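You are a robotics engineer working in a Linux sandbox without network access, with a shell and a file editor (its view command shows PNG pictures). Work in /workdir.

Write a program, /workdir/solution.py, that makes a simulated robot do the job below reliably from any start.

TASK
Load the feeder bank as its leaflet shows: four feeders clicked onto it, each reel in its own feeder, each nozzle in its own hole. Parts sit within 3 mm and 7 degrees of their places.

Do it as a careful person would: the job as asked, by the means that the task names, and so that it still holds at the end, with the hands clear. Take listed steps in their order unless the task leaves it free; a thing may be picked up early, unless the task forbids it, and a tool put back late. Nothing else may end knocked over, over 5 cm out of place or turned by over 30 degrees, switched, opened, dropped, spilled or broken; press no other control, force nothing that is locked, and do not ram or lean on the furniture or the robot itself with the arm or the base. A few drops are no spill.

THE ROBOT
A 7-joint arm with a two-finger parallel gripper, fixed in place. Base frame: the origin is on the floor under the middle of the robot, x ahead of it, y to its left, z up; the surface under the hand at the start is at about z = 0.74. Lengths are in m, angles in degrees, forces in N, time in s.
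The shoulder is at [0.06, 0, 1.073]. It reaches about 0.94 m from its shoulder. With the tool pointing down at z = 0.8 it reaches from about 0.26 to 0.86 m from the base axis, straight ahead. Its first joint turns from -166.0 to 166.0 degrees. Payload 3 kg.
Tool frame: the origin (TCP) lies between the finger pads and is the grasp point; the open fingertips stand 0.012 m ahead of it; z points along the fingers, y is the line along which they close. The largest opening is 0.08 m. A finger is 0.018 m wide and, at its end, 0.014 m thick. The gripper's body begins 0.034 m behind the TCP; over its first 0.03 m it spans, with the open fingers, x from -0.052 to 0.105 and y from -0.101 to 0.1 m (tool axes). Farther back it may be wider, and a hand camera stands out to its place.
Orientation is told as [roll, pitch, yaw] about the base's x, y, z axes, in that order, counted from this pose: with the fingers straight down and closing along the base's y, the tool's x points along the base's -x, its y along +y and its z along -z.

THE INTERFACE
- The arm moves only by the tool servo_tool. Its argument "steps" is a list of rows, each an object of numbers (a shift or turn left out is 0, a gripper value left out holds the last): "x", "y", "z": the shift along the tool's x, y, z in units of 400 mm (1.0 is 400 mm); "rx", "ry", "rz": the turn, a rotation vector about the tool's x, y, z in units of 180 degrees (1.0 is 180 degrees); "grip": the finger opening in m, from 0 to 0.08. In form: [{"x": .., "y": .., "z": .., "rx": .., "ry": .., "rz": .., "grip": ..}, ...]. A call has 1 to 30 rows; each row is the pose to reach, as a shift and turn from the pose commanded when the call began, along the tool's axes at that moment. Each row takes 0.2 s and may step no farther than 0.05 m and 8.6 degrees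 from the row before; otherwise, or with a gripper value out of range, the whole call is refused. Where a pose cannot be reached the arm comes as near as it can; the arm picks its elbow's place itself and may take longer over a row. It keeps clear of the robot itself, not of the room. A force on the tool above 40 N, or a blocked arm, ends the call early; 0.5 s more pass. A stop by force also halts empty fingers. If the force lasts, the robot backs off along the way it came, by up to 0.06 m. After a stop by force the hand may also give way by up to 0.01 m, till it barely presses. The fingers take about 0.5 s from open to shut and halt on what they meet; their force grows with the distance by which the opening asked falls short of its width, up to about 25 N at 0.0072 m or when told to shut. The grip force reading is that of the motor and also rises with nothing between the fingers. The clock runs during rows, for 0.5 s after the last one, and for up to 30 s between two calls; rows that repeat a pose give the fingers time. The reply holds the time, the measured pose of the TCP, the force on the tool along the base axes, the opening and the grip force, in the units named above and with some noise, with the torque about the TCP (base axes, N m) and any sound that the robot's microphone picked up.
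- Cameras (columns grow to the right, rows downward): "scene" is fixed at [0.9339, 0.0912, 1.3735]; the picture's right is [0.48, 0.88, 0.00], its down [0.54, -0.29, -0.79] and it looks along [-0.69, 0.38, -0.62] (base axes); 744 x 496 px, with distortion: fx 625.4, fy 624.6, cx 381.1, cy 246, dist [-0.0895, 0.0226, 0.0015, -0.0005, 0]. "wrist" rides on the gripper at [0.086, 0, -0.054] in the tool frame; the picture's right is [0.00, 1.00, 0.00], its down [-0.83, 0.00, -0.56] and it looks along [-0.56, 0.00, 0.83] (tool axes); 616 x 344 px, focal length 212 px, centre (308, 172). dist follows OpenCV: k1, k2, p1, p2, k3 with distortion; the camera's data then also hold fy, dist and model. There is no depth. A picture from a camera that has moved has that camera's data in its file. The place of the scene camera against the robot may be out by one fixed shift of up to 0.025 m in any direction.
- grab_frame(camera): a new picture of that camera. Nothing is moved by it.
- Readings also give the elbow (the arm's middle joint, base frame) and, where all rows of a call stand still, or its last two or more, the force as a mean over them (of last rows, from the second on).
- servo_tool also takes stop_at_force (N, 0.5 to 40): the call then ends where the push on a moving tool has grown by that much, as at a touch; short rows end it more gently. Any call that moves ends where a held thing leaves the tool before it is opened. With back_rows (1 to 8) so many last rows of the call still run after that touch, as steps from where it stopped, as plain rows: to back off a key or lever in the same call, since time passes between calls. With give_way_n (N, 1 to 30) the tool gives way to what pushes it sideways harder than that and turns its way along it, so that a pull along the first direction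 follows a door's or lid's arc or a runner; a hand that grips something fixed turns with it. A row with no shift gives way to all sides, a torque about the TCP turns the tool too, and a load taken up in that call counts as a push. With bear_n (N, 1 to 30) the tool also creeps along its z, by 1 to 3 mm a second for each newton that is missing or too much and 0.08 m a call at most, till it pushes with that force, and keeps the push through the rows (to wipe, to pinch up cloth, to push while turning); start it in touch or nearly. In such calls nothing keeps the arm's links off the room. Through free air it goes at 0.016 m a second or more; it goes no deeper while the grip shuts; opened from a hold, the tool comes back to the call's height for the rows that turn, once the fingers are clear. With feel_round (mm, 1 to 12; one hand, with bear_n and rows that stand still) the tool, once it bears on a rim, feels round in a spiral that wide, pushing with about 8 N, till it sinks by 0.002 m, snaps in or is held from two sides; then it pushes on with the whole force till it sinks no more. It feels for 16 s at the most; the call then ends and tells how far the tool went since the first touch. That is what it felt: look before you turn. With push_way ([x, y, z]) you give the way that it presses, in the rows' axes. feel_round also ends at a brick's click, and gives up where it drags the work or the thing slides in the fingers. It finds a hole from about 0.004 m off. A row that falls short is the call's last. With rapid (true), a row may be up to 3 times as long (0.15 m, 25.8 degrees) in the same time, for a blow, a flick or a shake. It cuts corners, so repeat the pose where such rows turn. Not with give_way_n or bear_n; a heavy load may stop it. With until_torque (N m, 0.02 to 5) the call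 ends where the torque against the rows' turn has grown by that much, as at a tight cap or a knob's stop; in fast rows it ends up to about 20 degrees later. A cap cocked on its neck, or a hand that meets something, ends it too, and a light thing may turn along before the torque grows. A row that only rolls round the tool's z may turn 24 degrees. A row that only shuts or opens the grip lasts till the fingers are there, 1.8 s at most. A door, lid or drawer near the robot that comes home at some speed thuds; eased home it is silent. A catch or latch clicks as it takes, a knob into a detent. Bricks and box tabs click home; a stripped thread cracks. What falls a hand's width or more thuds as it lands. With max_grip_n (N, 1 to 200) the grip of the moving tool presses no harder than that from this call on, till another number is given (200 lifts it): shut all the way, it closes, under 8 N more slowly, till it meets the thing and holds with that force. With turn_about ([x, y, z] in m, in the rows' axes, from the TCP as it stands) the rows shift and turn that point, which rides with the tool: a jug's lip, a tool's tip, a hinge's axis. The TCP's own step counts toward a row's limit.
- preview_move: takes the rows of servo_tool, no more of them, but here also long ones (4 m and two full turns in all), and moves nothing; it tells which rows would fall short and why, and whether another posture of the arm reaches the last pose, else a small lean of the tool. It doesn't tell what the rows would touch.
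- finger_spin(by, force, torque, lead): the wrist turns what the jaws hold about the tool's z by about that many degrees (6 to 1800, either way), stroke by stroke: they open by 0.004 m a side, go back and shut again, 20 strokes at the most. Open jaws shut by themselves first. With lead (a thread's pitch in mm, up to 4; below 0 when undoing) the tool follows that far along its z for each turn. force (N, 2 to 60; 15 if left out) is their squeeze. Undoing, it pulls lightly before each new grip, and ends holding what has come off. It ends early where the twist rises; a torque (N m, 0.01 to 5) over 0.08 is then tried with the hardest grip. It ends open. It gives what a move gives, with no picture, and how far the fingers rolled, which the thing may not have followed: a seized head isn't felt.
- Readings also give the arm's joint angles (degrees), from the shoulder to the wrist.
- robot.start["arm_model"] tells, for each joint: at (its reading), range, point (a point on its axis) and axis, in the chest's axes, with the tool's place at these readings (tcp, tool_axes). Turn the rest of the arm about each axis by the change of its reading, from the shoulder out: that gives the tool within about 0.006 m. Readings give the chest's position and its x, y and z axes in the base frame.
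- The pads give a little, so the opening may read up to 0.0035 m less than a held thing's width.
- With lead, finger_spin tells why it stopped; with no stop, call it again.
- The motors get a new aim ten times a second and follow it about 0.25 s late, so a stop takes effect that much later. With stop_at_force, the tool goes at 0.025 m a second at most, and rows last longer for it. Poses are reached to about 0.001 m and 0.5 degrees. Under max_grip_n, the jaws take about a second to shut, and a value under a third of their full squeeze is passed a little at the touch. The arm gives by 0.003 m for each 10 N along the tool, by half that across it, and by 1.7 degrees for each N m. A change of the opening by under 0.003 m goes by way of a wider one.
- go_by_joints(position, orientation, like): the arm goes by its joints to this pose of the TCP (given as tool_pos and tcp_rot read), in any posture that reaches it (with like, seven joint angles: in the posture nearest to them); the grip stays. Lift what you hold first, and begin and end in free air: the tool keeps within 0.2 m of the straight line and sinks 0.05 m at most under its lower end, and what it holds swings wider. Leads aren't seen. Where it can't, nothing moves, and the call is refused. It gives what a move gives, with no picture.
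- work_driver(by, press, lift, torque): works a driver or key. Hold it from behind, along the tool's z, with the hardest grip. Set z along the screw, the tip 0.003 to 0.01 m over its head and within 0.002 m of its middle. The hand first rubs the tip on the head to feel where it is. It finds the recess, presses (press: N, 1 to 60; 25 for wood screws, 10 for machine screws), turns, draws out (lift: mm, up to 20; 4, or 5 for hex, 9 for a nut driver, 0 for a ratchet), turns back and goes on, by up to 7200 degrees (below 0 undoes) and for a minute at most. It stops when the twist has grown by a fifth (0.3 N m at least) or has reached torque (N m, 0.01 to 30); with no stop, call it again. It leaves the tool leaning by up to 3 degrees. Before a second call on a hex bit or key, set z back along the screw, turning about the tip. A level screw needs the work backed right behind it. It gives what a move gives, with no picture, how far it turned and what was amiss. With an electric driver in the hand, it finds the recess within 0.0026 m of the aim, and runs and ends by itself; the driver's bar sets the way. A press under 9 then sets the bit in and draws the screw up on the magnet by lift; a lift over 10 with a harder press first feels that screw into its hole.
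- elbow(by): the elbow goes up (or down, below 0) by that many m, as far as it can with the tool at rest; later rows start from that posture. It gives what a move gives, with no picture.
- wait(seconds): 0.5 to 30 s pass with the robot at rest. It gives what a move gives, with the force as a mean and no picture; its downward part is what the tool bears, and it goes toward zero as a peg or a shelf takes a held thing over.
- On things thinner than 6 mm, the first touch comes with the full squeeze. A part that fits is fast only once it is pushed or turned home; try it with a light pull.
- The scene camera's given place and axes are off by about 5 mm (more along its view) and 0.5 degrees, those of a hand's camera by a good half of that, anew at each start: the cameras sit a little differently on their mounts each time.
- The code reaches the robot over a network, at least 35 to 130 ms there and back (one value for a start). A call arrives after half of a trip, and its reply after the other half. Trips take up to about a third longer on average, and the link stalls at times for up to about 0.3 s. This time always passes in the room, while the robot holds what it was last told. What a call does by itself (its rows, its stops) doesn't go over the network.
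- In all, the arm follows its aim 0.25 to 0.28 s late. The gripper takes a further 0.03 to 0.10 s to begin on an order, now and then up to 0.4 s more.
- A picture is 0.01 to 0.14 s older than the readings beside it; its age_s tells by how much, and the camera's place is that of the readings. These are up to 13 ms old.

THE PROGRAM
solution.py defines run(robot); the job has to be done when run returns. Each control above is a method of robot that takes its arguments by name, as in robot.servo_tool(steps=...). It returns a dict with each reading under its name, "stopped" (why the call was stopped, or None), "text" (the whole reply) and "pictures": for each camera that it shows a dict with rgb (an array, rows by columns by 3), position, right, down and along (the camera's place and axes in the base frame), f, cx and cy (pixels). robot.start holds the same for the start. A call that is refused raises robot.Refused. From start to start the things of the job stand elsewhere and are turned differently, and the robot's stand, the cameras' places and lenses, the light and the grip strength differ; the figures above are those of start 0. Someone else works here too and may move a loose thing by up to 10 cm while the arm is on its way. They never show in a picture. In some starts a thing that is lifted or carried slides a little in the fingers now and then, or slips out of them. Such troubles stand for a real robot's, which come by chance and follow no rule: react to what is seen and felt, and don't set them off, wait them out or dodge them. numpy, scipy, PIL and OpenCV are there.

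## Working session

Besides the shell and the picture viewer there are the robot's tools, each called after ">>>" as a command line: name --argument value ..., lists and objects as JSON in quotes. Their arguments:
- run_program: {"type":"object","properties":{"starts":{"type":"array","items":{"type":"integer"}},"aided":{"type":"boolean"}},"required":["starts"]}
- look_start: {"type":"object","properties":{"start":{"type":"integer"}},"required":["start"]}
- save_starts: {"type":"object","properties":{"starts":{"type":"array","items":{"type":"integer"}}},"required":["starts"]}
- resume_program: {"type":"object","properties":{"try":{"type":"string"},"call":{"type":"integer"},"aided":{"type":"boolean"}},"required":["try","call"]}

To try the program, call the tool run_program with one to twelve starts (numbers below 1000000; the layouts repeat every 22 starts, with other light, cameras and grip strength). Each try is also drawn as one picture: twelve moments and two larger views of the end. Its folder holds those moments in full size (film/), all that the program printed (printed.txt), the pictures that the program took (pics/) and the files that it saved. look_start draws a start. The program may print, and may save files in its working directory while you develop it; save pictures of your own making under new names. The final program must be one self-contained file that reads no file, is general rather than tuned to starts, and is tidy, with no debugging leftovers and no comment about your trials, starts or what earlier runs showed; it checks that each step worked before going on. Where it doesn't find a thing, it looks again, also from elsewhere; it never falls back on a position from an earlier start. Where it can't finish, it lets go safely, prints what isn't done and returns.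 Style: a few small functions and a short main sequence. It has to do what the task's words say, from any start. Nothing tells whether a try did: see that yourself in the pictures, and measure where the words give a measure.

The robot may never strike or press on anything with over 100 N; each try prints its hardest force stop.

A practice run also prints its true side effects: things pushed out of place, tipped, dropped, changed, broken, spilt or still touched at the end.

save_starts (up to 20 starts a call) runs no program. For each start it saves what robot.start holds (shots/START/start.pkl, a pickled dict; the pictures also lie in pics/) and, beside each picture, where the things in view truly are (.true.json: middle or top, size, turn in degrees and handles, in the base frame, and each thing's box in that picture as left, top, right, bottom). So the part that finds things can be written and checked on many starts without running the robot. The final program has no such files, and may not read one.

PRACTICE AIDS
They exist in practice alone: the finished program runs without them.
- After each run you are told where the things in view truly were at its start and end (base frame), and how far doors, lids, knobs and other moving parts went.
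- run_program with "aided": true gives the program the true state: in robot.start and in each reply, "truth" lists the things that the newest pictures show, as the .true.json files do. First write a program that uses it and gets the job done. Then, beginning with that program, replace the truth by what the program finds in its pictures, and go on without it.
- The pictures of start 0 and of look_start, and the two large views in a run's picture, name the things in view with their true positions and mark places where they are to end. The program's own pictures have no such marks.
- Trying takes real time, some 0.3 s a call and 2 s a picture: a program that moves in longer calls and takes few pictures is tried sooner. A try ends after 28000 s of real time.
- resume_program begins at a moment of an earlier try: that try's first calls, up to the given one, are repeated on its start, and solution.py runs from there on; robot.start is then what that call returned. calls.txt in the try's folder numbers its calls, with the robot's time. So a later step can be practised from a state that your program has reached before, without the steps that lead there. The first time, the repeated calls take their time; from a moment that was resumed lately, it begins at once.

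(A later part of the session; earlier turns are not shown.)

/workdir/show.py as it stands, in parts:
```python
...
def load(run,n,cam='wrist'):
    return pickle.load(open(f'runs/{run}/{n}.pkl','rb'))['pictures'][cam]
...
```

```bash
cd /workdir; cat runs/006_start1/printed.txt
```

```text
joints [0.5 0.1 0.9] [-0.5 -0.2 -0.2] [12.9, 1.1, -0.1, 146.6, 0.4, 32.5, -7.6] None
1 [0.  0.2 0.  0.  0.  0. ] -> [-0.3 -0.2 -0.5] [-0.  -0.1  0.1] {} 2.4
1 [0.  0.2 0.  0.  0.  0. ] -> [-0.1  1.1  1.4] [0.  0.1 0. ] {} 3.2
1 [0.  0.2 0.  0.  0.  0. ] -> [ 0.9 -0.  -1.2] [-0.  -0.1 -0. ] {} 4.0
1 [0.  0.2 0.  0.  0.  0. ] -> [-0.2  0.2  1. ] [0.  0.1 0. ] {} 4.8
1 [0.  0.4 0.  0.  0.  0. ] -> [-0.7 -0.1  0.3] [0. 0. 0.] {} 5.5
1 [0.  0.4 0.  0.  0.  0. ] -> [-0.2  1.  -0.2] [-0.  -0.1 -0. ] {} 6.3
1 [0.  0.6 0.  0.  0.  0. ] -> [0.3 1.2 0. ] [0. 0. 0.] {} 7.0
1 [0.  0.6 0.  0.  0.  0. ] -> [-0.1 -0.  -0. ] [0. 0. 0.] {} 7.8
1 [0.  0.8 0.  0.  0.  0. ] -> [-0.2  0.9  0. ] [0.  0.1 0. ] {} 8.6
1 [0 1 0 0 0 0] -> [ 1.2  1.2 -0.3] [-0.  -0.1 -0. ] {} 9.5
1 [0.  1.2 0.  0.  0.  0. ] -> [0. 0. 0.] [0. 0. 0.] {} 10.3
1 [0.  1.4 0.  0.  0.  0. ] -> [-1.   2.1 -0.9] [0.  0.1 0. ] {} 11.1
1 [0.  1.6 0.  0.  0.  0. ] -> [-0.   0.9  0.4] [-0.  -0.1 -0. ] {} 11.8
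1 [0.  2.3 0.  0.  0.  0. ] -> [0.1 2.7 0.8] [0. 0. 0.] {} 12.6
1 [ 0.  -0.3  0.   0.   0.   0. ] -> [ 0.  -0.9 -0. ] [0. 0. 0.] {} 13.4
1 [ 0.  -0.3  0.   0.   0.   0. ] -> [ 0.2  0.4 -1. ] [0. 0. 0.] {} 14.1
1 [ 0.  -0.6  0.   0.   0.   0. ] -> [ 0.  -0.   0.1] [0. 0. 0.] {} 14.9
1 [ 0.  -0.6  0.   0.   0.   0. ] -> [-0.2 -1.2 -0.1] [0. 0. 0.] {} 15.7
1 [ 0.  -1.3  0.   0.   0.   0. ] -> [-0.  -1.2 -0.9] [0.  0.1 0. ] {} 16.4
1 [ 0.  -2.6  0.   0.   0.   0. ] -> [-0.  -3.1  1.3] [-0.  -0.1 -0. ] {} 17.2
1 [ 0.  10.3  0.   0.   0.   0. ] -> [0.2 9.5 0.1] [ 0.1  0.  -0. ] {} 18.0
1 [  0.  -10.3   0.    0.    0.    0. ] -> [ -0.1 -10.8  -1.3] [-0.1  0.1  0. ] {} 18.8
1 [ 0.  30.4  0.   0.   0.   0. ] -> [ 0.5 31.5  1.5] [ 0.1 -0.1 -0. ] {} 19.6
1 [  0.  -30.4   0.    0.    0.    0. ] -> [ -1.5 -29.3  -2.8] [-0.2  0.1 -0.1] {} 20.3
1 [0.  0.  0.  0.  0.  0.1] -> [0.1 0.3 1.1] [ 0.1 -0.1  0.1] {} 21.1
1 [0.  0.  0.  0.  0.  0.1] -> [0. 0. 0.] [0. 0. 0.] {} 21.9
1 [0.  0.  0.  0.  0.  0.1] -> [ 1.  -1.2 -0. ] [0. 0. 0.] {} 22.6
1 [0.  0.  0.  0.  0.  0.2] -> [0. 0. 0.] [-0.  -0.   0.5] {} 23.4
1 [0.  0.  0.  0.  0.  0.2] -> [0. 0. 0.] [0. 0. 0.] {} 24.2
1 [0.  0.  0.  0.  0.  0.3] -> [0. 0. 0.] [ 0.  -0.   0.5] {} 24.9
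1 [0.  0.  0.  0.  0.  0.3] -> [-1.1  0.2  0. ] [0.  0.1 0. ] {} 25.7
1 [0.  0.  0.  0.  0.  0.4] -> [0. 0. 0.] [-0.  -0.1  0.5] {} 26.5
1 [0.  0.  0.  0.  0.  0.7] -> [-0.   1.   0.1] [-0.   0.1  0.8] {} 27.2
1 [ 0.   0.   0.   0.   0.  -0.1] -> [ 0.  -0.1 -0.1] [-0.  -0.1 -0. ] {} 28.0
1 [ 0.   0.   0.   0.   0.  -0.2] -> [-0.1 -1.3 -0.3] [0. 0. 0.] {} 28.8
1 [ 0.   0.   0.   0.   0.  -0.3] -> [ 0.  -0.1  0.1] [ 0.   0.1 -0.5] {} 29.6
1 [ 0.   0.   0.   0.   0.  -0.7] -> [-0.   0.1  1.2] [ 0.   0.  -0.9] {} 30.3
1 [0.  0.  0.  0.  0.  5.2] -> [-0.  -0.   0.1] [-0.  -0.   5.3] {} 31.2
1 [ 0.   0.   0.   0.   0.  -5.2] -> [ 0.1  0.6 -0.5] [ 0.   0.  -5.3] {} 32.1
3 [120.   39.9   0.    0.    0.    0. ] -> [122.2  39.8  -1.9] [ 0.1 -0.3  0.1] {} 33.2
3 [-120.   -39.9    0.     0.     0.     0. ] -> [-122.1  -40.8    5. ] [-0.1  0.5 -0.1] {} 34.4
3 [120.   39.9   0.    0.    0.    0. ] -> [119.8  39.2   3.6] [ 0.1 -0.5  0.1] {} 35.6
3 [-120.   -39.9    0.     0.     0.     0. ] -> [-116.4  -38.3   -3.4] [-0.1  0.2  0. ] {} 37.5
30 [120.   39.9   0.    0.    0.    0. ] -> [118.8  41.2  -2. ] [0.  0.1 0. ] {} 44.9
30 [-120.   -39.9    0.     0.     0.     0. ] -> [-121.2  -42.1    1.1] [0. 0. 0.] {} 51.5
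30 [120.   39.9   0.    0.    0.    0. ] -> [119.5  42.3  -0.7] [-0.  -0.1 -0. ] {} 58.0
30 [-120.   -39.9    0.     0.     0.     0. ] -> [-118.9  -40.3    0.4] [0.  0.1 0. ] {} 64.6
1 [0.  0.2 0.  0.  0.  0. ] -> [-0.2 -0.7 -0.1] [-0.  -0.1 -0. ] {'stop_at_force': 20} 65.4
1 [0.  0.2 0.  0.  0.  0. ] -> [-0.   0.1  0.1] [0.  0.1 0. ] {'stop_at_force': 20} 66.1
1 [0.  0.4 0.  0.  0.  0. ] -> [-0.9  1.   0. ] [0. 0. 0.] {'stop_at_force': 20} 66.9
1 [0.  0.4 0.  0.  0.  0. ] -> [ 1.  -0.2  0. ] [-0.  -0.1 -0. ] {'stop_at_force': 20} 67.7
1 [0.  0.6 0.  0.  0.  0. ] -> [-1.5  1.4 -1.1] [0.  0.1 0. ] {'stop_at_force': 20} 68.5
1 [ 0.  -0.3  0.   0.   0.   0. ] -> [ 1.2 -0.3  1.1] [-0.  -0.1 -0. ] {'stop_at_force': 20} 69.2
1 [ 0.  -0.3  0.   0.   0.   0. ] -> [-0.1  0.1 -0.1] [0.  0.1 0. ] {'stop_at_force': 20} 70.0
joints [0.5082 0.0862 0.8725] [-0.2 -0.8 -0.1] [7.4, 5.7, 3.3, 146.6, -0.8, 26.9, -9.3] None
[-0.07 -0.    0.15] 70.9
joints [0.5064 0.1138 0.9026] [-0.4  0.4  0.1] [9.6, 1.9, 4.8, 145.0, -2.2, 32.9, -3.9] None
[-0.01  0.01  0.27] 71.8
joints [0.5214 0.072  0.9138] [ 0.1 -0.2  0.5] [6.8, 1.2, 2.2, 143.6, -1.7, 34.9, -9.4] None
[-0.11  0.04  0.13] 72.9
joints [0.488  0.0954 0.8717] [-0.6 -0.1  0.2] [8.3, 3.4, 4.1, 150.0, 1.2, 25.8, -8.8] None
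[ 0.03 -0.31 -0.02] 73.8
joints [0.5069 0.093  0.9298] [-0.2 -0.3 -0.5] [8.1, -2.3, 3.8, 145.1, -1.5, 37.1, -7.2] None
[-0.06  0.09  0.09] 74.9
joints [0.5113 0.0933 0.8781] [ 0.1  0.3 -0.2] [7.9, 5.7, 3.6, 145.0, 0.2, 29.6, -9.0] None
[-0.36 -0.05 -0.22] 75.8
joints [0.4999 0.1023 0.9026] [-0.1  0.3 -0. ] [8.6, 0.5, 4.5, 147.0, 0.5, 31.9, -7.9] None
[-0.17 -0.08 -0.01] 76.8
joints [0.5006 0.099  0.8993] [-0.1 -0.2 -0.2] [8.4, 1.3, 4.2, 146.3, 0.2, 32.8, -8.1] None
[ 0.27 -0.11 -0.3 ] 77.6
joints [0.4975 0.102  0.9017] [-0.2  0.4 -0. ] [8.8, 0.6, 4.5, 146.8, -2.1, 32.9, -5.4] None
[-0.2   0.03  0.03] 78.4
joints [0.499  0.0979 0.8997] [ 0.4 -0.4  0.1] [8.3, 0.7, 4.2, 147.3, 0.1, 31.4, -7.1] None
[-0.25  0.21 -0.07] 79.2
joints [0.4994 0.0982 0.8975] [ 0.2 -0.3 -0.3] [8.4, 1.4, 4.2, 146.5, -1.3, 32.6, -5.8] None
[ 0.09 -0.11 -0.1 ] 80.0
joints [0.4982 0.1027 0.8992] [ 0.   0.2 -0.2] [8.8, 1.0, 4.5, 146.8, -2.0, 32.3, -5.2] None
[ 0.01 -0.05 -0.09] 80.8
joints [0.4996 0.1027 0.9   ] [ 0.3 -0.4  0.4] [8.6, 1.3, 4.4, 145.9, 0.5, 33.6, -6.6] None
[-0.05  0.14 -0.23] 81.6
joints [0.5027 0.0998 0.9015] [-0.1 -0.3 -0.1] [8.3, 1.2, 4.2, 146.2, 1.7, 32.6, -8.6] None
[0.06 0.06 0.  ] 82.4
```

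```bash
cd /workdir; mkdir -p dev; cat > dev/geo.py <<'E'
import itertools

import cv2
import numpy as np
from scipy.optimize import least_squares
from scipy.spatial.transform import Rotation

MM = 0.001
TABLE = 0.74


def shift(x=0.0, y=0.0, z=0.0):
    pose = np.eye(4)
    pose[:3, 3] = x, y, z
    return pose


def turn(x=0.0, y=0.0, z=0.0):
    """The turn by a rotation vector in degrees."""
    pose = np.eye(4)
    pose[:3, :3] = cv2.Rodrigues(np.radians([float(x), float(y), float(z)]))[0]
    return pose


def inv(pose):
    return np.linalg.inv(pose)


def apply(pose, points):
    return np.asarray(points) @ pose[:3, :3].T + pose[:3, 3]


def rotvec(pose):
    return Rotation.from_matrix(pose[:3, :3]).as_rotvec(degrees=True)


def heading(vector):
    return np.degrees(np.arctan2(vector[1], vector[0]))


DOWN = turn(y=180)
E
cat > dev/kin.py <<'E'


class Chain:
    """The arm's kinematics, from the model that the robot gives."""

    def __init__(self, start):
        model = start["arm_model"]
        chest = shift(*start["chest position"])
        chest[:3, :3] = np.transpose(start["chest axes"])
        self.zero = np.array(model["at"])
        self.low, self.high = np.transpose(model["range"]) + [[3], [-3]]
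        self.points = apply(chest, model["point"])
        self.axes = np.array(model["axis"]) @ chest[:3, :3].T
        tool = shift(*model["tcp"])
        tool[:3, :3] = np.transpose(model["tool_axes"])
        self.tool = chest @ tool

    def forward(self, joints):
        """The tool's pose, and a point on each joint's axis and that axis."""
        pose, points, axes = np.eye(4), [], []
        for angle, point, axis in zip(joints - self.zero, self.points, self.axes):
            points.append(apply(pose, point))
            axes.append(pose[:3, :3] @ axis)
            pose = pose @ shift(*point) @ turn(*axis * angle) @ shift(*-point)
        return pose @ self.tool, np.array(points), np.array(axes)

    def solve(self, goal, near=None):
        """Joint angles for a tool pose, elbow up or close to `near`; None if out of reach."""
        bearing = heading(goal[:3, 3] - self.points[0])
        roll = bearing - heading(np.cross(goal[:3, 1], [0, 0, 1]))
        middle = (self.low[6] + self.high[6]) / 2
        easy = np.array([bearing, 20, 0, 115, 0, 50, (roll - middle + 180) % 360 - 180 + middle])
        seed = np.clip(easy if near is None else near, self.low + 1, self.high - 1)
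        pull = np.array([1, .3, 1, .3, 1, .3, .3]) * 2e-3

        def error(joints):
            pose = self.forward(joints)[0]
            return np.r_[(pose - goal)[:3, 3] / MM, 3 * rotvec(pose @ inv(goal)), pull * (joints - seed)]

        def slope(joints):
            pose, points, axes = self.forward(joints)
            return np.r_[np.radians(np.cross(axes, pose[:3, 3] - points)).T / MM, 3 * axes.T, np.diag(pull)]

        found = least_squares(error, seed, slope, (self.low, self.high), max_nfev=40, ftol=1e-4)
        return found.x if np.abs(found.fun[:6]).max() < 0.3 else None
E
cat > dev/collect.py <<'E'

import pickle, time
def tool_of(r):
    T=shift(*r['tool_pos']); T[:3,:3]=Rotation.from_euler('xyz',r['tcp_rot'],degrees=True).as_matrix(); return T@DOWN
CAM=np.array([.086,0,-.054])
def run(robot):
    ch=Chain(robot.start); out={'start':robot.start,'views':[],'truth':list(robot.start.get('truth',[]))}
    def go(T,name):
        q=ch.solve(T)
        if q is None: print('no ik',name); return
        try: r=robot.go_by_joints(position=T[:3,3].tolist(),orientation=Rotation.from_matrix((T@DOWN)[:3,:3]).as_euler('xyz',degrees=True).tolist(),like=q.tolist())
        except robot.Refused as e: print('refused',name,e); return
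        g=robot.grab_frame(camera='wrist'); out['views'].append((name,g['pictures']['wrist'],{k:v for k,v in r.items() if k not in('truth','pictures')})); out['truth']+=g['truth']
        print(name,np.round(q),np.round(np.array(r['joint angles'])-q),r['t'],r['stopped'])
    def cam_at(c,yaw,pitch):
        R=turn(z=yaw)@turn(y=pitch)@DOWN
        return shift(*(np.array(c)-R[:3,:3]@CAM))@R
    bank=[t for t in out['truth'] if t['name']=='feeder bank'][0]
    b=np.array(bank['centre']); az=heading(b)
    for r,offs in((.52,(-28,0,28)),(.74,(22,0,-22))):
        for o in offs:
            a=np.radians(az+o); go(cam_at([r*np.cos(a),r*np.sin(a),1.14],az+o,22),f's{r}_{o}')
    b[2]=.762
    for k,(dy,p) in enumerate(((0,0),(90,34),(180,15),(-80,15),(0,45))):
        R=turn(z=az+dy)@turn(y=p)@DOWN
        look=R[:3,:3]@np.array([-.36,0,.93])
        c=b-look*.25/-look[2]
        if k==2: c=b+[0,0,.27]
        if k==4: c=b+[0,0,.24]
        go(cam_at(c,az+dy,p),f'c{k}')
    pickle.dump(out,open('data.pkl','wb'))
E
cat dev/geo.py dev/kin.py dev/collect.py > solution.py; python3 - <<'E'
import pickle,time
exec(open('/workdir/solution.py').read())
for i in (0,1,13,18):
    s=pickle.load(open(f'/workdir/shots/{i}/start.pkl','rb'));ch=Chain(s)
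    t=time.time()
    for yaw in(0,90,180,-90,-130):
        q=ch.solve(shift(.45,.45,.8)@turn(z=yaw)@DOWN);print(yaw,None if q is None else q.round())
    print(time.time()-t)
    p=s['pictures']['wrist'];C=shift(*p['position']);C[:3,:3]=np.array([p['right'],p['down'],p['along']]).T
    print((inv(tool_of(s))@C).round(4)[:3])
E
```

```text
0 [ 49.  33.   0. 117.  -0.  31.  49.]
90 [ 49.  33.   0. 117.  -0.  31. -41.]
180 [  49.   33.    0.  117.   -0.   31. -131.]
-90 [  27.   35.   21.  116.  -22.   33. -206.]
-130 [  49.   33.    0.  117.   -0.   31. -181.]
0.0679316520690918
[[-3.000e-04 -8.271e-01 -5.620e-01  8.550e-02]
 [ 1.000e+00 -5.000e-04  0.000e+00  1.000e-04]
 [-3.000e-04 -5.620e-01  8.271e-01 -5.360e-02]]
0 [ 49.  33.   0. 117.   0.  31.  49.]
90 [ 49.  33.   0. 117.   0.  31. -41.]
180 [  49.   33.    0.  117.    0.   31. -131.]
-90 [  27.   35.   21.  116.  -22.   33. -206.]
-130 [  49.   33.    0.  117.    0.   31. -181.]
0.09549546241760254
[[ 7.000e-04 -8.271e-01 -5.620e-01  8.560e-02]
 [ 1.000e+00  1.600e-03 -1.000e-03  2.000e-04]
 [ 1.800e-03 -5.620e-01  8.271e-01 -5.360e-02]]
0 [ 49.  33.   0. 117.  -0.  31.  49.]
90 [ 49.  33.   0. 117.  -0.  31. -41.]
180 [  49.   33.    0.  117.   -0.   31. -131.]
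-90 [  27.   35.   21.  116.  -22.   33. -206.]
-130 [  49.   33.    0.  117.   -0.   31. -181.]
0.0734410285949707
[[-9.000e-04 -8.271e-01 -5.619e-01  8.620e-02]
 [ 1.000e+00 -3.000e-04 -1.200e-03 -6.000e-04]
 [ 9.000e-04 -5.619e-01  8.271e-01 -5.360e-02]]
0 [ 49.  33.  -0. 117.  -0.  31.  49.]
90 [ 49.  33.  -0. 117.  -0.  31. -41.]
180 [  49.   33.   -0.  117.   -0.   31. -131.]
-90 [  27.   35.   21.  116.  -22.   33. -206.]
-130 [  48.   33.    1.  117.   -1.   31. -180.]
0.14571833610534668
[[-8.000e-04 -8.270e-01 -5.622e-01  8.660e-02]
 [ 1.000e+00 -7.000e-04 -2.000e-04 -8.000e-04]
 [-3.000e-04 -5.622e-01  8.270e-01 -5.320e-02]]
```

>>> run_program --starts '[0,1,2,3,4,5,6,7,8,9,10]' --aided true

```text
start 0: the program ran to its end; ended at 25 s after 16 calls; force stops 0; side effects: none; picture: runs/007_start0/film.png
truly, at the start (base frame, m): feeder bank middle [0.365, 0.507, 0.751], turned 0.0 degrees; mini reel middle [0.594, 0.543, 0.793], turned 8.0 degrees; mini reel middle [0.527, 0.534, 0.793], turned 8.0 degrees; mini reel middle [0.628, 0.547, 0.793], turned 8.0 degrees; mini reel middle [0.561, 0.538, 0.793], turned 8.0 degrees; placer nozzle middle [0.603, 0.408, 0.756], turned 84.0 degrees; placer nozzle middle [0.326, 0.628, 0.756], turned 79.0 degrees; tape feeder middle [0.148, 0.395, 0.772], turned -1.0 degrees; tape feeder middle [0.182, 0.394, 0.772], turned -1.0 degrees; tape feeder middle [0.216, 0.394, 0.772], turned -1.0 degrees; tape feeder middle [0.25, 0.393, 0.772], turned -1.0 degrees; feeder stand middle [0.199, 0.394, 0.746], turned -1.0 degrees; feeder bank leaflet middle [0.365, 0.749, 0.873], turned 0.0 degrees
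truly, at the end (base frame, m): feeder bank middle [0.365, 0.507, 0.751], turned 0.0 degrees; mini reel middle [0.594, 0.543, 0.793], turned 8.0 degrees; mini reel middle [0.527, 0.534, 0.793], turned 8.0 degrees; mini reel middle [0.628, 0.547, 0.793], turned 8.0 degrees; mini reel middle [0.561, 0.538, 0.793], turned 8.0 degrees; placer nozzle middle [0.603, 0.408, 0.756], turned 84.0 degrees; placer nozzle middle [0.326, 0.628, 0.756], turned 79.0 degrees; tape feeder middle [0.148, 0.395, 0.772], turned -1.0 degrees; tape feeder middle [0.182, 0.394, 0.772], turned -1.0 degrees; tape feeder middle [0.216, 0.394, 0.772], turned -1.0 degrees; tape feeder middle [0.25, 0.393, 0.772], turned -1.0 degrees; feeder bank leaflet middle [0.365, 0.749, 0.873], turned 0.0 degrees; reel stand middle [0.582, 0.509, 0.751], turned 8.0 degrees; feeder stand middle [0.199, 0.394, 0.746], turned -1.0 degrees
s0.52_-28 [ 29.  11.  -0. 104.   1.  87.   2.] [ 1. -0. -1.  0.  0. -0. -0.] 2.5 None
s0.52_0 [59. 14. -0. 99.  2. 89.  4.] [-0.  0. -0.  0.  0. -0.  0.] 5.0 None
s0.52_28 [88. 19.  0. 92.  2. 91.  5.] [-2. -0.  3.  0. -1. -0.  0.] 7.4 None
no ik s0.74_22
no ik s0.74_0
no ik s0.74_-22
c0 [ 59.  13.   0. 119.  -0.  48.   5.] [-2.  0.  2. -0. -0.  0. -0.] 10.1 None
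c1 [ 81.  28.  -6. 103. -32.  66. -51.] [-2. -0.  3. -0. -1.  0.  1.] 12.4 None
c2 [  60.    0.   -0.  142.   -4.   23. -172.] [-2. -0.  2.  0. -0.  0.  0.] 16.1 None
c3 [ 49.  19.   2. 113.  18.  52.  66.] [-1.  0.  1. -0. -0.  0. -0.] 22.6 None
c4 [ 57.  57.   1.  54.   2. 113.   4.] [ 0. -0. -1. -0.  0. -0. -0.] 25.1 None

start 1: the program ran to its end; ended at 22 s after 16 calls; force stops 0; side effects: none; picture: runs/007_start1/film.png
truly, at the start (base frame, m): feeder bank middle [0.612, 0.143, 0.751], turned -42.0 degrees; mini reel middle [0.77, -0.011, 0.793], turned -39.0 degrees; mini reel middle [0.717, 0.031, 0.793], turned -39.0 degrees; mini reel middle [0.797, -0.033, 0.793], turned -39.0 degrees; mini reel middle [0.744, 0.01, 0.793], turned -39.0 degrees; placer nozzle middle [0.859, 0.04, 0.756], turned -168.0 degrees; placer nozzle middle [0.578, -0.054, 0.756], turned 102.0 degrees; tape feeder middle [0.429, 0.314, 0.772], turned -45.0 degrees; tape feeder middle [0.363, 0.16, 0.749], turned -143.0 degrees; tape feeder middle [0.477, 0.266, 0.772], turned -45.0 degrees; tape feeder middle [0.502, 0.03, 0.749], turned -117.0 degrees; feeder stand middle [0.465, 0.278, 0.746], turned -45.0 degrees; feeder bank leaflet middle [0.752, 0.307, 0.873], turned -45.0 degrees
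truly, at the end (base frame, m): feeder bank middle [0.612, 0.143, 0.751], turned -42.0 degrees; mini reel middle [0.77, -0.011, 0.793], turned -39.0 degrees; mini reel middle [0.717, 0.031, 0.793], turned -39.0 degrees; mini reel middle [0.797, -0.033, 0.793], turned -39.0 degrees; mini reel middle [0.744, 0.01, 0.793], turned -39.0 degrees; placer nozzle middle [0.859, 0.04, 0.756], turned -168.0 degrees; placer nozzle middle [0.578, -0.054, 0.756], turned 102.0 degrees; tape feeder middle [0.429, 0.314, 0.772], turned -45.0 degrees; tape feeder middle [0.363, 0.16, 0.749], turned -143.0 degrees; tape feeder middle [0.477, 0.266, 0.772], turned -45.0 degrees; tape feeder middle [0.502, 0.03, 0.749], turned -117.0 degrees; feeder bank leaflet middle [0.752, 0.307, 0.873], turned -45.0 degrees; reel stand middle [0.738, -0.025, 0.751], turned -39.0 degrees; feeder stand middle [0.465, 0.278, 0.746], turned -45.0 degrees
s0.52_-28 [-16.  10.   0. 105.  -1.  87.  -1.] [ 1. -0. -1.  0.  0. -0. -0.] 2.1 None
s0.52_0 [ 15.  10.  -0. 105.   0.  87.   1.] [-0.  0.  0. -0. -0.  0.  0.] 3.9 None
s0.52_28 [ 45.  12.  -0. 102.   1.  88.   3.] [-1.  0.  2.  0. -0.  0.  0.] 5.6 None
no ik s0.74_22
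no ik s0.74_0
no ik s0.74_-22
c0 [ 15.  10.   0. 124.   0.  46.   1.] [ 0. -0. -0.  0.  0. -0. -0.] 7.5 None
c1 [ 43.  24. -11. 111. -31.  62. -52.] [-1.  0.  2. -0. -0.  0.  0.] 9.6 None
c2 [  15.   -3.    0.  146.   -1.   22. -178.] [ 2. -0. -2. -0. -0. -0.  0.] 13.4 None
c3 [  5.  17.   2. 117.  18.  52.  62.] [ 2.  0. -2. -0.  1.  0. -1.] 19.9 None
c4 [ 14.  51.   0.  66.   1. 108.   1.] [-0.  0.  0. -0. -0.  0. -0.] 22.2 None

start 2: the program ran to its end; ended at 24 s after 16 calls; force stops 0; side effects: none; picture: runs/007_start2/film.png
truly, at the start (base frame, m): feeder bank middle [0.38, 0.504, 0.751], turned 178.0 degrees; mini reel middle [0.572, 0.466, 0.793], turned -2.0 degrees; mini reel middle [0.504, 0.469, 0.793], turned -2.0 degrees; mini reel middle [0.606, 0.465, 0.793], turned -2.0 degrees; mini reel middle [0.538, 0.468, 0.793], turned -2.0 degrees; placer nozzle middle [0.271, 0.481, 0.756], turned 18.0 degrees; placer nozzle middle [0.68, 0.559, 0.756], turned -74.0 degrees; tape feeder middle [0.124, 0.544, 0.772], turned -5.0 degrees; tape feeder middle [0.208, 0.341, 0.749], turned -64.0 degrees; tape feeder middle [0.192, 0.538, 0.772], turned -5.0 degrees; tape feeder middle [0.225, 0.535, 0.772], turned -5.0 degrees; reel stand middle [0.554, 0.436, 0.751], turned -2.0 degrees
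truly, at the end (base frame, m): feeder bank middle [0.38, 0.504, 0.751], turned 178.0 degrees; mini reel middle [0.572, 0.466, 0.793], turned -2.0 degrees; mini reel middle [0.504, 0.469, 0.793], turned -2.0 degrees; mini reel middle [0.606, 0.465, 0.793], turned -2.0 degrees; mini reel middle [0.538, 0.468, 0.793], turned -2.0 degrees; placer nozzle middle [0.271, 0.481, 0.756], turned 18.0 degrees; placer nozzle middle [0.68, 0.559, 0.756], turned -74.0 degrees; tape feeder middle [0.124, 0.544, 0.772], turned -5.0 degrees; tape feeder middle [0.208, 0.341, 0.749], turned -64.0 degrees; tape feeder middle [0.192, 0.538, 0.772], turned -5.0 degrees; tape feeder middle [0.225, 0.535, 0.772], turned -5.0 degrees; feeder bank leaflet middle [0.365, 0.749, 0.873], turned 0.0 degrees; reel stand middle [0.554, 0.436, 0.751], turned -2.0 degrees; feeder stand middle [0.175, 0.539, 0.746], turned -5.0 degrees
s0.52_-28 [ 27.  10.  -0. 104.   1.  87.   2.] [ 1.  0. -1. -0.  0.  0. -0.] 1.8 None
s0.52_0 [ 58.  14.  -0. 100.   2.  88.   4.] [ 0.  0. -0. -0. -0.  0. -0.] 4.3 None
s0.52_28 [86. 19. -0. 92.  2. 91.  5.] [-2. -0.  2. -0. -1.  0.  0.] 5.9 None
no ik s0.74_22
no ik s0.74_0
no ik s0.74_-22
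c0 [ 58.  14.   0. 118.  -0.  48.   5.] [-1.  0.  1.  0.  0. -0. -0.] 7.9 None
c1 [ 80.  29.  -5. 102. -32.  67. -51.] [-2. -0.  2. -0. -1.  1.  1.] 10.1 None
c2 [  58.    1.   -0.  141.   -3.   23. -172.] [-4. -0.  4.  0. -1. -0.  1.] 14.6 None
c3 [ 48.  20.   2. 112.  17.  53.  66.] [-0.  0.  0. -0. -0.  0.  0.] 21.0 None
c4 [ 56.  59.   1.  50.   2. 115.   4.] [-1.  0.  2. -0. -1.  0.  0.] 23.6 None

start 3: the program ran to its end; ended at 23 s after 16 calls; force stops 0; side effects: none; picture: runs/007_start3/film.png
truly, at the start (base frame, m): feeder bank middle [0.627, 0.027, 0.751], turned -44.0 degrees; mini reel middle [0.787, -0.083, 0.793], turned -45.0 degrees; mini reel middle [0.739, -0.035, 0.793], turned -45.0 degrees; mini reel middle [0.811, -0.107, 0.793], turned -45.0 degrees; mini reel middle [0.763, -0.059, 0.793], turned -45.0 degrees; placer nozzle middle [0.64, -0.166, 0.756], turned 99.0 degrees; placer nozzle middle [0.794, 0.023, 0.756], turned 112.0 degrees; tape feeder middle [0.406, 0.173, 0.772], turned -50.0 degrees; tape feeder middle [0.428, 0.147, 0.772], turned -50.0 degrees; tape feeder middle [0.45, 0.121, 0.772], turned -50.0 degrees; tape feeder middle [0.472, 0.095, 0.772], turned -50.0 degrees; feeder stand middle [0.439, 0.134, 0.746], turned -50.0 degrees; reel stand middle [0.753, -0.093, 0.751], turned -45.0 degrees
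truly, at the end (base frame, m): feeder bank middle [0.627, 0.027, 0.751], turned -44.0 degrees; mini reel middle [0.787, -0.083, 0.793], turned -45.0 degrees; mini reel middle [0.739, -0.035, 0.793], turned -45.0 degrees; mini reel middle [0.811, -0.107, 0.793], turned -45.0 degrees; mini reel middle [0.763, -0.059, 0.793], turned -45.0 degrees; placer nozzle middle [0.64, -0.166, 0.756], turned 99.0 degrees; placer nozzle middle [0.794, 0.023, 0.756], turned 112.0 degrees; tape feeder middle [0.406, 0.173, 0.772], turned -50.0 degrees; tape feeder middle [0.428, 0.147, 0.772], turned -50.0 degrees; tape feeder middle [0.45, 0.121, 0.772], turned -50.0 degrees; tape feeder middle [0.472, 0.095, 0.772], turned -50.0 degrees; reel stand middle [0.753, -0.093, 0.751], turned -45.0 degrees; feeder bank leaflet middle [0.788, 0.201, 0.873], turned -45.0 degrees; feeder stand middle [0.439, 0.134, 0.746], turned -50.0 degrees
s0.52_-28 [-28.  11.   0. 104.  -1.  87.  -2.] [-0.  0.  0. -0. -0.  0.  0.] 2.3 None
s0.52_0 [  3.   9.  -0. 106.   0.  87.   0.] [-0. -0.  1.  0.  0. -0. -0.] 4.1 None
s0.52_28 [ 33.  11.  -0. 104.   1.  87.   3.] [ 0.  0. -0. -0. -0.  0.  0.] 6.0 None
no ik s0.74_22
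no ik s0.74_0
no ik s0.74_-22
c0 [  3.  10.   0. 124.  -0.  46.   0.] [ 1.  0. -1. -0.  0.  0. -0.] 8.0 None
c1 [ 26.  23.  -5. 112. -34.  62. -51.] [ 0. -0. -0.  0.  0.  0. -0.] 10.2 None
c2 [   3.   -3.    0.  147.   -0.   22. -180.] [ 3. -0. -3. -0.  0.  0. -0.] 14.2 None
c3 [ -9.  17.   5. 117.  16.  52.  62.] [ 1.  0. -1. -0.  0.  0.  0.] 20.8 None
c4 [  3.  50.   0.  67.   0. 108.   0.] [-0.  0.  1. -0. -1.  0. -0.] 23.1 None

start 4: the program ran to its end; ended at 24 s after 16 calls; force stops 0; side effects: none; picture: runs/007_start4/film.png
truly, at the start (base frame, m): feeder bank middle [0.403, 0.452, 0.751], turned 127.0 degrees; mini reel middle [0.61, 0.377, 0.793], turned -45.0 degrees; mini reel middle [0.562, 0.425, 0.793], turned -45.0 degrees; mini reel middle [0.634, 0.353, 0.793], turned -45.0 degrees; mini reel middle [0.586, 0.401, 0.793], turned -45.0 degrees; placer nozzle middle [0.559, 0.227, 0.756], turned -5.0 degrees; placer nozzle middle [0.692, 0.367, 0.756], turned 140.0 degrees; tape feeder middle [0.278, 0.675, 0.772], turned -43.0 degrees; tape feeder middle [0.303, 0.652, 0.772], turned -43.0 degrees; tape feeder middle [0.327, 0.628, 0.772], turned -43.0 degrees; tape feeder middle [0.352, 0.605, 0.772], turned -43.0 degrees; feeder stand middle [0.315, 0.64, 0.746], turned -43.0 degrees
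truly, at the end (base frame, m): feeder bank middle [0.403, 0.452, 0.751], turned 127.0 degrees; mini reel middle [0.61, 0.377, 0.793], turned -45.0 degrees; mini reel middle [0.562, 0.425, 0.793], turned -45.0 degrees; mini reel middle [0.634, 0.353, 0.793], turned -45.0 degrees; mini reel middle [0.586, 0.401, 0.793], turned -45.0 degrees; placer nozzle middle [0.559, 0.227, 0.756], turned -5.0 degrees; placer nozzle middle [0.692, 0.367, 0.756], turned 140.0 degrees; tape feeder middle [0.278, 0.675, 0.772], turned -43.0 degrees; tape feeder middle [0.303, 0.652, 0.772], turned -43.0 degrees; tape feeder middle [0.327, 0.628, 0.772], turned -43.0 degrees; tape feeder middle [0.352, 0.605, 0.772], turned -43.0 degrees; reel stand middle [0.576, 0.367, 0.751], turned -45.0 degrees; feeder stand middle [0.315, 0.64, 0.746], turned -43.0 degrees; feeder bank leaflet middle [0.621, 0.623, 0.873], turned -43.0 degrees
s0.52_-28 [ 22.  10.  -0. 105.   1.  87.   2.] [ 0.  0. -0. -0.  0.  0.  0.] 2.6 None
s0.52_0 [ 53.  13.  -0. 101.   2.  88.   4.] [-2. -0.  2.  0. -0. -0.  0.] 5.1 None
s0.52_28 [81. 18. -0. 94.  2. 90.  5.] [-2.  0.  3. -0. -1.  0.  1.] 6.9 None
no ik s0.74_22
no ik s0.74_0
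no ik s0.74_-22
c0 [ 53.  10.  -0. 124.  -0.  46.   5.] [-0. -0.  0.  0.  0. -0. -0.] 9.0 None
c1 [ 79.  25.  -8. 109. -31.  64. -50.] [-2. -0.  3.  0. -1.  0.  0.] 11.1 None
c2 [  53.   -3.    0.  147.   -4.   22. -172.] [ 1.  0. -1. -0. -0.  0.  0.] 15.6 None
c3 [ 40.  16.   6. 118.  17.  51.  66.] [ 1. -0. -1.  0.  1. -0. -0.] 22.0 None
c4 [ 51.  50.   1.  67.   2. 108.   3.] [-1. -0.  1.  0. -1. -0.  0.] 24.3 None

start 5: the program ran to its end; ended at 23 s after 14 calls; force stops 0; side effects: none; picture: runs/007_start5/film.png
truly, at the start (base frame, m): feeder bank middle [0.461, 0.489, 0.751], turned -2.0 degrees; mini reel middle [0.666, 0.471, 0.793], turned -4.0 degrees; mini reel middle [0.598, 0.475, 0.793], turned -4.0 degrees; mini reel middle [0.7, 0.468, 0.793], turned -4.0 degrees; mini reel middle [0.632, 0.473, 0.793], turned -4.0 degrees; placer nozzle middle [0.556, 0.305, 0.756], turned -151.0 degrees; placer nozzle middle [0.766, 0.497, 0.756], turned 139.0 degrees; tape feeder middle [0.194, 0.306, 0.749], turned -56.0 degrees; tape feeder middle [0.265, 0.476, 0.772], turned 0.0 degrees; tape feeder middle [0.299, 0.476, 0.772], turned 0.0 degrees; tape feeder middle [0.333, 0.477, 0.772], turned 0.0 degrees; feeder stand middle [0.282, 0.476, 0.746], turned 0.0 degrees; reel stand middle [0.647, 0.44, 0.751], turned -4.0 degrees
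truly, at the end (base frame, m): feeder bank middle [0.461, 0.489, 0.751], turned -2.0 degrees; mini reel middle [0.666, 0.471, 0.793], turned -4.0 degrees; mini reel middle [0.598, 0.475, 0.793], turned -4.0 degrees; mini reel middle [0.7, 0.468, 0.793], turned -4.0 degrees; mini reel middle [0.632, 0.473, 0.793], turned -4.0 degrees; placer nozzle middle [0.556, 0.305, 0.756], turned -151.0 degrees; placer nozzle middle [0.766, 0.497, 0.756], turned 139.0 degrees; tape feeder middle [0.194, 0.306, 0.749], turned -56.0 degrees; tape feeder middle [0.265, 0.476, 0.772], turned 0.0 degrees; tape feeder middle [0.299, 0.476, 0.772], turned 0.0 degrees; tape feeder middle [0.333, 0.477, 0.772], turned 0.0 degrees; reel stand middle [0.647, 0.44, 0.751], turned -4.0 degrees; feeder bank leaflet middle [0.465, 0.699, 0.873], turned 0.0 degrees; feeder stand middle [0.282, 0.476, 0.746], turned 0.0 degrees
s0.52_-28 [ 21.  10.  -0. 105.   1.  87.   2.] [ 0. -0. -0. -0.  0. -0. -0.] 1.8 None
s0.52_0 [ 51.  13.  -0. 101.   2.  88.   4.] [-2.  0.  2. -0. -1.  0.  1.] 3.8 None
s0.52_28 [80. 18. -0. 94.  2. 90.  5.] [-3. -0.  3.  0. -1. -0.  0.] 6.3 None
no ik s0.74_22
no ik s0.74_0
no ik s0.74_-22
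c0 [ 51.  20.   0. 110.  -0.  51.   4.] [-0.  0.  0. -0. -0.  0.  0.] 9.0 None
c1 [ 76.  34. -10.  94. -28.  68. -55.] [-2. -0.  2. -0. -1.  1.  0.] 12.2 None
c2 [  51.    6.   -0.  134.   -3.   25. -173.] [-1.  0.  0.  0. -0. -0.  0.] 15.9 None
c3 [ 37.  26.   8. 103.  14.  55.  69.] [ 1. -0. -1. -0.  0.  0. -0.] 22.5 None
no ik c4

start 6: the program ran to its end; ended at 25 s after 16 calls; force stops 0; side effects: none; picture: runs/007_start6/film.png
truly, at the start (base frame, m): feeder bank middle [0.366, 0.469, 0.751], turned 8.0 degrees; mini reel middle [0.568, 0.563, 0.793], turned -4.0 degrees; mini reel middle [0.5, 0.567, 0.793], turned -4.0 degrees; mini reel middle [0.602, 0.56, 0.793], turned -4.0 degrees; mini reel middle [0.534, 0.565, 0.793], turned -4.0 degrees; placer nozzle middle [0.348, 0.624, 0.756], turned -71.0 degrees; placer nozzle middle [0.481, 0.408, 0.756], turned 177.0 degrees; tape feeder middle [0.111, 0.539, 0.772], turned 2.0 degrees; tape feeder middle [0.145, 0.54, 0.772], turned 2.0 degrees; tape feeder middle [0.179, 0.541, 0.772], turned 2.0 degrees; tape feeder middle [0.213, 0.542, 0.772], turned 2.0 degrees; reel stand middle [0.549, 0.533, 0.751], turned -4.0 degrees
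truly, at the end (base frame, m): feeder bank middle [0.366, 0.469, 0.751], turned 8.0 degrees; mini reel middle [0.568, 0.563, 0.793], turned -4.0 degrees; mini reel middle [0.5, 0.567, 0.793], turned -4.0 degrees; mini reel middle [0.602, 0.56, 0.793], turned -4.0 degrees; mini reel middle [0.534, 0.565, 0.793], turned -4.0 degrees; placer nozzle middle [0.348, 0.624, 0.756], turned -71.0 degrees; placer nozzle middle [0.481, 0.408, 0.756], turned 177.0 degrees; tape feeder middle [0.111, 0.539, 0.772], turned 2.0 degrees; tape feeder middle [0.145, 0.54, 0.772], turned 2.0 degrees; tape feeder middle [0.179, 0.541, 0.772], turned 2.0 degrees; tape feeder middle [0.213, 0.542, 0.772], turned 2.0 degrees; reel stand middle [0.549, 0.533, 0.751], turned -4.0 degrees; feeder bank leaflet middle [0.35, 0.751, 0.873], turned -1.0 degrees; feeder stand middle [0.162, 0.54, 0.746], turned 2.0 degrees
s0.52_-28 [ 26.  10.  -0. 104.   1.  87.   2.] [-2.  0.  2. -0. -0.  0.  0.] 1.8 None
s0.52_0 [ 57.  14.  -0. 100.   2.  88.   4.] [ 0.  0. -1. -0. -0.  0. -0.] 4.3 None
s0.52_28 [85. 19.  0. 93.  2. 91.  5.] [-2. -0.  3.  0. -1.  0.  0.] 6.1 None
no ik s0.74_22
no ik s0.74_0
no ik s0.74_-22
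c0 [ 57.   8.   0. 126.   0.  46.   5.] [-0.  0.  0. -0. -0. -0.  0.] 8.9 None
c1 [ 81.  24.  -6. 110. -32.  65. -48.] [ 0.  0. -1. -0.  0.  0. -0.] 11.9 None
c2 [  57.   -4.    0.  148.   -4.   22. -171.] [ 2.  0. -3. -0. -1.  0.  0.] 15.7 None
c3 [ 48.  15.   1. 120.  19.  50.  65.] [ 0.  0. -0.  0.  0. -0. -0.] 22.2 None
c4 [ 55.  48.   1.  71.   2. 106.   4.] [-1. -0.  1.  0. -1. -0.  0.] 24.5 None

start 7: the program ran to its end; ended at 24 s after 16 calls; force stops 0; side effects: none; picture: runs/007_start7/film.png
truly, at the start (base frame, m): feeder bank middle [0.384, 0.494, 0.751], turned -38.0 degrees; mini reel middle [0.5, 0.292, 0.793], turned -51.0 degrees; mini reel middle [0.458, 0.345, 0.793], turned -51.0 degrees; mini reel middle [0.521, 0.265, 0.793], turned -51.0 degrees; mini reel middle [0.479, 0.318, 0.793], turned -51.0 degrees; placer nozzle middle [0.227, 0.463, 0.756], turned -125.0 degrees; placer nozzle middle [0.636, 0.358, 0.756], turned 59.0 degrees; tape feeder middle [0.24, 0.676, 0.772], turned -49.0 degrees; tape feeder middle [0.084, 0.57, 0.749], turned 165.0 degrees; tape feeder middle [0.285, 0.625, 0.772], turned -49.0 degrees; tape feeder middle [0.307, 0.599, 0.772], turned -49.0 degrees; reel stand middle [0.465, 0.285, 0.751], turned -51.0 degrees; thumb nut middle [0.77, 0.086, 0.83], turned -45.0 degrees; finger guard middle [0.795, 0.06, 0.818], turned -45.0 degrees; drive fan middle [0.795, 0.06, 0.805], turned -45.0 degrees; drive heat sink middle [0.795, 0.06, 0.786], turned -45.0 degrees
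truly, at the end (base frame, m): feeder bank middle [0.384, 0.494, 0.751], turned -38.0 degrees; mini reel middle [0.5, 0.292, 0.793], turned -51.0 degrees; mini reel middle [0.458, 0.345, 0.793], turned -51.0 degrees; mini reel middle [0.521, 0.265, 0.793], turned -51.0 degrees; mini reel middle [0.479, 0.318, 0.793], turned -51.0 degrees; placer nozzle middle [0.227, 0.463, 0.756], turned -125.0 degrees; placer nozzle middle [0.636, 0.358, 0.756], turned 59.0 degrees; tape feeder middle [0.24, 0.676, 0.772], turned -49.0 degrees; tape feeder middle [0.084, 0.57, 0.749], turned 165.0 degrees; tape feeder middle [0.285, 0.625, 0.772], turned -49.0 degrees; tape feeder middle [0.307, 0.599, 0.772], turned -49.0 degrees; feeder bank leaflet middle [0.54, 0.66, 0.873], turned -45.0 degrees; feeder stand middle [0.274, 0.637, 0.746], turned -49.0 degrees; reel stand middle [0.465, 0.285, 0.751], turned -51.0 degrees
s0.52_-28 [ 27.  10.  -0. 104.   1.  87.   2.] [-2.  0.  2.  0. -0. -0.  0.] 1.7 None
s0.52_0 [ 57.  14.  -0. 100.   2.  88.   4.] [-0. -0.  0.  0.  0. -0. -0.] 4.3 None
s0.52_28 [85. 19. -0. 92.  2. 91.  5.] [-2.  0.  3. -0. -1.  0.  1.] 6.0 None
no ik s0.74_22
no ik s0.74_0
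no ik s0.74_-22
c0 [ 57.  13.   0. 119.   0.  48.   5.] [-1.  0.  1. -0. -0.  0.  0.] 8.8 None
c1 [ 79.  28.  -6. 103. -32.  66. -51.] [-2. -0.  2.  0. -1.  0.  0.] 11.1 None
c2 [  57.    0.   -0.  142.   -3.   23. -172.] [-4. -0.  4.  0.  1. -0. -0.] 14.9 None
c3 [ 47.  19.   2. 113.  18.  52.  66.] [ 1.  0. -2. -0.  0.  0. -0.] 21.5 None
c4 [ 55.  57.   1.  55.   2. 113.   4.] [-1. -0.  3.  1. -2. -1.  1.] 24.1 None

start 8: the program ran to its end; ended at 26 s after 16 calls; force stops 0; side effects: none; picture: runs/007_start8/film.png
truly, at the start (base frame, m): feeder bank middle [0.599, 0.017, 0.751], turned -36.0 degrees; mini reel middle [0.803, -0.094, 0.793], turned -16.0 degrees; mini reel middle [0.738, -0.075, 0.793], turned -16.0 degrees; mini reel middle [0.836, -0.103, 0.793], turned -16.0 degrees; mini reel middle [0.77, -0.085, 0.793], turned -16.0 degrees; placer nozzle middle [0.823, -0.238, 0.756], turned -63.0 degrees; placer nozzle middle [0.574, -0.146, 0.756], turned -38.0 degrees; tape feeder middle [0.464, 0.208, 0.772], turned -45.0 degrees; tape feeder middle [0.488, 0.184, 0.772], turned -45.0 degrees; tape feeder middle [0.399, 0.212, 0.749], turned -40.0 degrees; tape feeder middle [0.536, 0.136, 0.772], turned -45.0 degrees; feeder stand middle [0.5, 0.172, 0.746], turned -45.0 degrees
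truly, at the end (base frame, m): feeder bank middle [0.599, 0.017, 0.751], turned -36.0 degrees; mini reel middle [0.803, -0.094, 0.793], turned -16.0 degrees; mini reel middle [0.738, -0.075, 0.793], turned -16.0 degrees; mini reel middle [0.836, -0.103, 0.793], turned -16.0 degrees; mini reel middle [0.77, -0.085, 0.793], turned -16.0 degrees; placer nozzle middle [0.823, -0.238, 0.756], turned -63.0 degrees; placer nozzle middle [0.574, -0.146, 0.756], turned -38.0 degrees; tape feeder middle [0.464, 0.208, 0.772], turned -45.0 degrees; tape feeder middle [0.488, 0.184, 0.772], turned -45.0 degrees; tape feeder middle [0.399, 0.212, 0.749], turned -40.0 degrees; tape feeder middle [0.536, 0.136, 0.772], turned -45.0 degrees; feeder stand middle [0.5, 0.172, 0.746], turned -45.0 degrees; feeder bank leaflet middle [0.788, 0.201, 0.873], turned -45.0 degrees; reel stand middle [0.779, -0.119, 0.751], turned -16.0 degrees
s0.52_-28 [-29.  11.   0. 104.  -1.  87.  -2.] [ 2.  0. -2. -0.  0.  0. -0.] 2.8 None
s0.52_0 [  2.   9.  -0. 106.   0.  87.   0.] [-1. -0.  1.  0.  0. -0. -0.] 5.4 None
s0.52_28 [ 33.  11.  -0. 104.   1.  87.   3.] [-1. -0.  1.  0. -0. -0. -0.] 7.2 None
no ik s0.74_22
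no ik s0.74_0
no ik s0.74_-22
c0 [  2.   5.   0. 130.  -0.  45.   0.] [ 3.  0. -3.  0.  0.  0. -0.] 10.0 None
c1 [ 36.  19. -16. 119. -32.  59. -51.] [-2. -0.  2. -0. -0.  0.  0.] 12.9 None
c2 [   2.   -8.    0.  152.   -0.   21. -180.] [ 5. -0. -5.  0. -2. -0.  2.] 16.9 None
c3 [ -9.  13.   3. 123.  18.  51.  60.] [ 2.  0. -2. -0.  0. -0. -1.] 23.4 None
c4 [  2.  43.  -0.  79.   0. 103.   0.] [-0. -0.  0.  0. -0. -0. -0.] 25.8 None

start 9: the program ran to its end; ended at 25 s after 16 calls; force stops 0; side effects: none; picture: runs/007_start9/film.png
truly, at the start (base frame, m): feeder bank middle [0.619, 0.028, 0.751], turned -43.0 degrees; mini reel middle [0.742, -0.144, 0.793], turned -17.0 degrees; mini reel middle [0.677, -0.125, 0.793], turned -17.0 degrees; mini reel middle [0.774, -0.154, 0.793], turned -17.0 degrees; mini reel middle [0.709, -0.134, 0.793], turned -17.0 degrees; placer nozzle middle [0.879, -0.117, 0.756], turned -152.0 degrees; placer nozzle middle [0.495, -0.034, 0.756], turned 57.0 degrees; tape feeder middle [0.444, 0.242, 0.753], turned -144.0 degrees; tape feeder middle [0.456, 0.161, 0.772], turned -54.0 degrees; tape feeder middle [0.476, 0.134, 0.772], turned -54.0 degrees; tape feeder middle [0.496, 0.106, 0.772], turned -54.0 degrees; feeder stand middle [0.466, 0.147, 0.746], turned -54.0 degrees; feeder bank leaflet middle [0.749, 0.223, 0.873], turned -42.0 degrees; reel stand middle [0.716, -0.169, 0.751], turned -17.0 degrees
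truly, at the end (base frame, m): feeder bank middle [0.619, 0.028, 0.751], turned -43.0 degrees; mini reel middle [0.742, -0.144, 0.793], turned -17.0 degrees; mini reel middle [0.677, -0.125, 0.793], turned -17.0 degrees; mini reel middle [0.774, -0.154, 0.793], turned -17.0 degrees; mini reel middle [0.709, -0.134, 0.793], turned -17.0 degrees; placer nozzle middle [0.879, -0.117, 0.756], turned -152.0 degrees; placer nozzle middle [0.495, -0.034, 0.756], turned 57.0 degrees; tape feeder middle [0.444, 0.242, 0.753], turned -144.0 degrees; tape feeder middle [0.456, 0.161, 0.772], turned -54.0 degrees; tape feeder middle [0.476, 0.134, 0.772], turned -54.0 degrees; tape feeder middle [0.496, 0.106, 0.772], turned -54.0 degrees; feeder bank leaflet middle [0.749, 0.223, 0.873], turned -42.0 degrees; feeder stand middle [0.466, 0.147, 0.746], turned -54.0 degrees; reel stand middle [0.716, -0.169, 0.751], turned -17.0 degrees
s0.52_-28 [-28.  10.   0. 104.  -1.  87.  -2.] [ 1.  0. -1. -0.  0.  0. -0.] 2.8 None
s0.52_0 [  3.   9.  -0. 106.   0.  87.   0.] [-0.  0.  0. -0. -0.  0. -0.] 5.3 None
s0.52_28 [ 34.  11.  -0. 104.   1.  87.   3.] [ 1. -0. -1.  0.  0.  0. -0.] 7.0 None
no ik s0.74_22
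no ik s0.74_0
no ik s0.74_-22
c0 [  3.   8.  -0. 126.   0.  46.   0.] [ 0.  0. -1. -0.  1.  0. -1.] 9.0 None
c1 [ 28.  21.  -7. 114. -34.  61. -50.] [-0.  0.  0. -0. -0.  0.  0.] 11.1 None
c2 [   3.   -5.    0.  148.   -0.   21. -180.] [ 3.  0. -3.  0. -1.  0.  0.] 15.8 None
c3 [-13.  16.   8. 119.  16.  52.  62.] [ 2.  0. -1. -0.  0. -0. -0.] 22.4 None
c4 [  3.  48.  -0.  71.   0. 106.   0.] [-0. -0.  0.  0. -0. -0.  0.] 24.7 None

start 10: the program ran to its end; ended at 23 s after 16 calls; force stops 0; side effects: none; picture: runs/007_start10/film.png
truly, at the start (base frame, m): feeder bank middle [0.353, 0.507, 0.751], turned -4.0 degrees; mini reel middle [0.56, 0.484, 0.793], turned -2.0 degrees; mini reel middle [0.492, 0.486, 0.793], turned -2.0 degrees; mini reel middle [0.594, 0.483, 0.793], turned -2.0 degrees; mini reel middle [0.526, 0.485, 0.793], turned -2.0 degrees; placer nozzle middle [0.485, 0.35, 0.756], turned 136.0 degrees; placer nozzle middle [0.464, 0.537, 0.756], turned 22.0 degrees; tape feeder middle [0.125, 0.535, 0.772], turned -2.0 degrees; tape feeder middle [0.159, 0.534, 0.772], turned -2.0 degrees; tape feeder middle [0.193, 0.533, 0.772], turned -2.0 degrees; tape feeder middle [0.227, 0.532, 0.772], turned -2.0 degrees; reel stand middle [0.542, 0.454, 0.751], turned -2.0 degrees
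truly, at the end (base frame, m): feeder bank middle [0.353, 0.507, 0.751], turned -4.0 degrees; mini reel middle [0.56, 0.484, 0.793], turned -2.0 degrees; mini reel middle [0.492, 0.486, 0.793], turned -2.0 degrees; mini reel middle [0.594, 0.483, 0.793], turned -2.0 degrees; mini reel middle [0.526, 0.485, 0.793], turned -2.0 degrees; placer nozzle middle [0.485, 0.35, 0.756], turned 136.0 degrees; placer nozzle middle [0.464, 0.537, 0.756], turned 22.0 degrees; tape feeder middle [0.125, 0.535, 0.772], turned -2.0 degrees; tape feeder middle [0.159, 0.534, 0.772], turned -2.0 degrees; tape feeder middle [0.193, 0.533, 0.772], turned -2.0 degrees; tape feeder middle [0.227, 0.532, 0.772], turned -2.0 degrees; feeder bank leaflet middle [0.307, 0.746, 0.873], turned -2.0 degrees; reel stand middle [0.542, 0.454, 0.751], turned -2.0 degrees; feeder stand middle [0.176, 0.534, 0.746], turned -2.0 degrees
s0.52_-28 [ 30.  11.  -0. 104.   1.  87.   2.] [-2. -0.  2.  0. -0. -0. -0.] 1.9 None
s0.52_0 [60. 14. -0. 99.  2. 89.  4.] [-1. -0.  1.  0. -1. -0.  1.] 3.7 None
s0.52_28 [88. 19.  0. 92.  2. 91.  5.] [-2. -0.  2.  0. -1. -0.  1.] 5.5 None
no ik s0.74_22
no ik s0.74_0
no ik s0.74_-22
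c0 [ 60.  12.   0. 120.  -0.  47.   5.] [-1. -0.  1.  0. -0. -0.  0.] 7.5 None
c1 [ 84.  27.  -7. 105. -31.  66. -51.] [-1. -0.  1.  0. -0. -0.  0.] 9.8 None
c2 [  61.   -1.    0.  143.   -4.   23. -171.] [-2.  0.  2.  0.  0. -0. -0.] 13.5 None
c3 [ 50.  18.   2. 114.  18.  52.  66.] [ 1. -0. -1.  0.  1.  0. -0.] 20.0 None
c4 [ 58.  55.   1.  58.   2. 112.   4.] [-1.  0.  2. -0. -1.  0.  1.] 22.6 None
```

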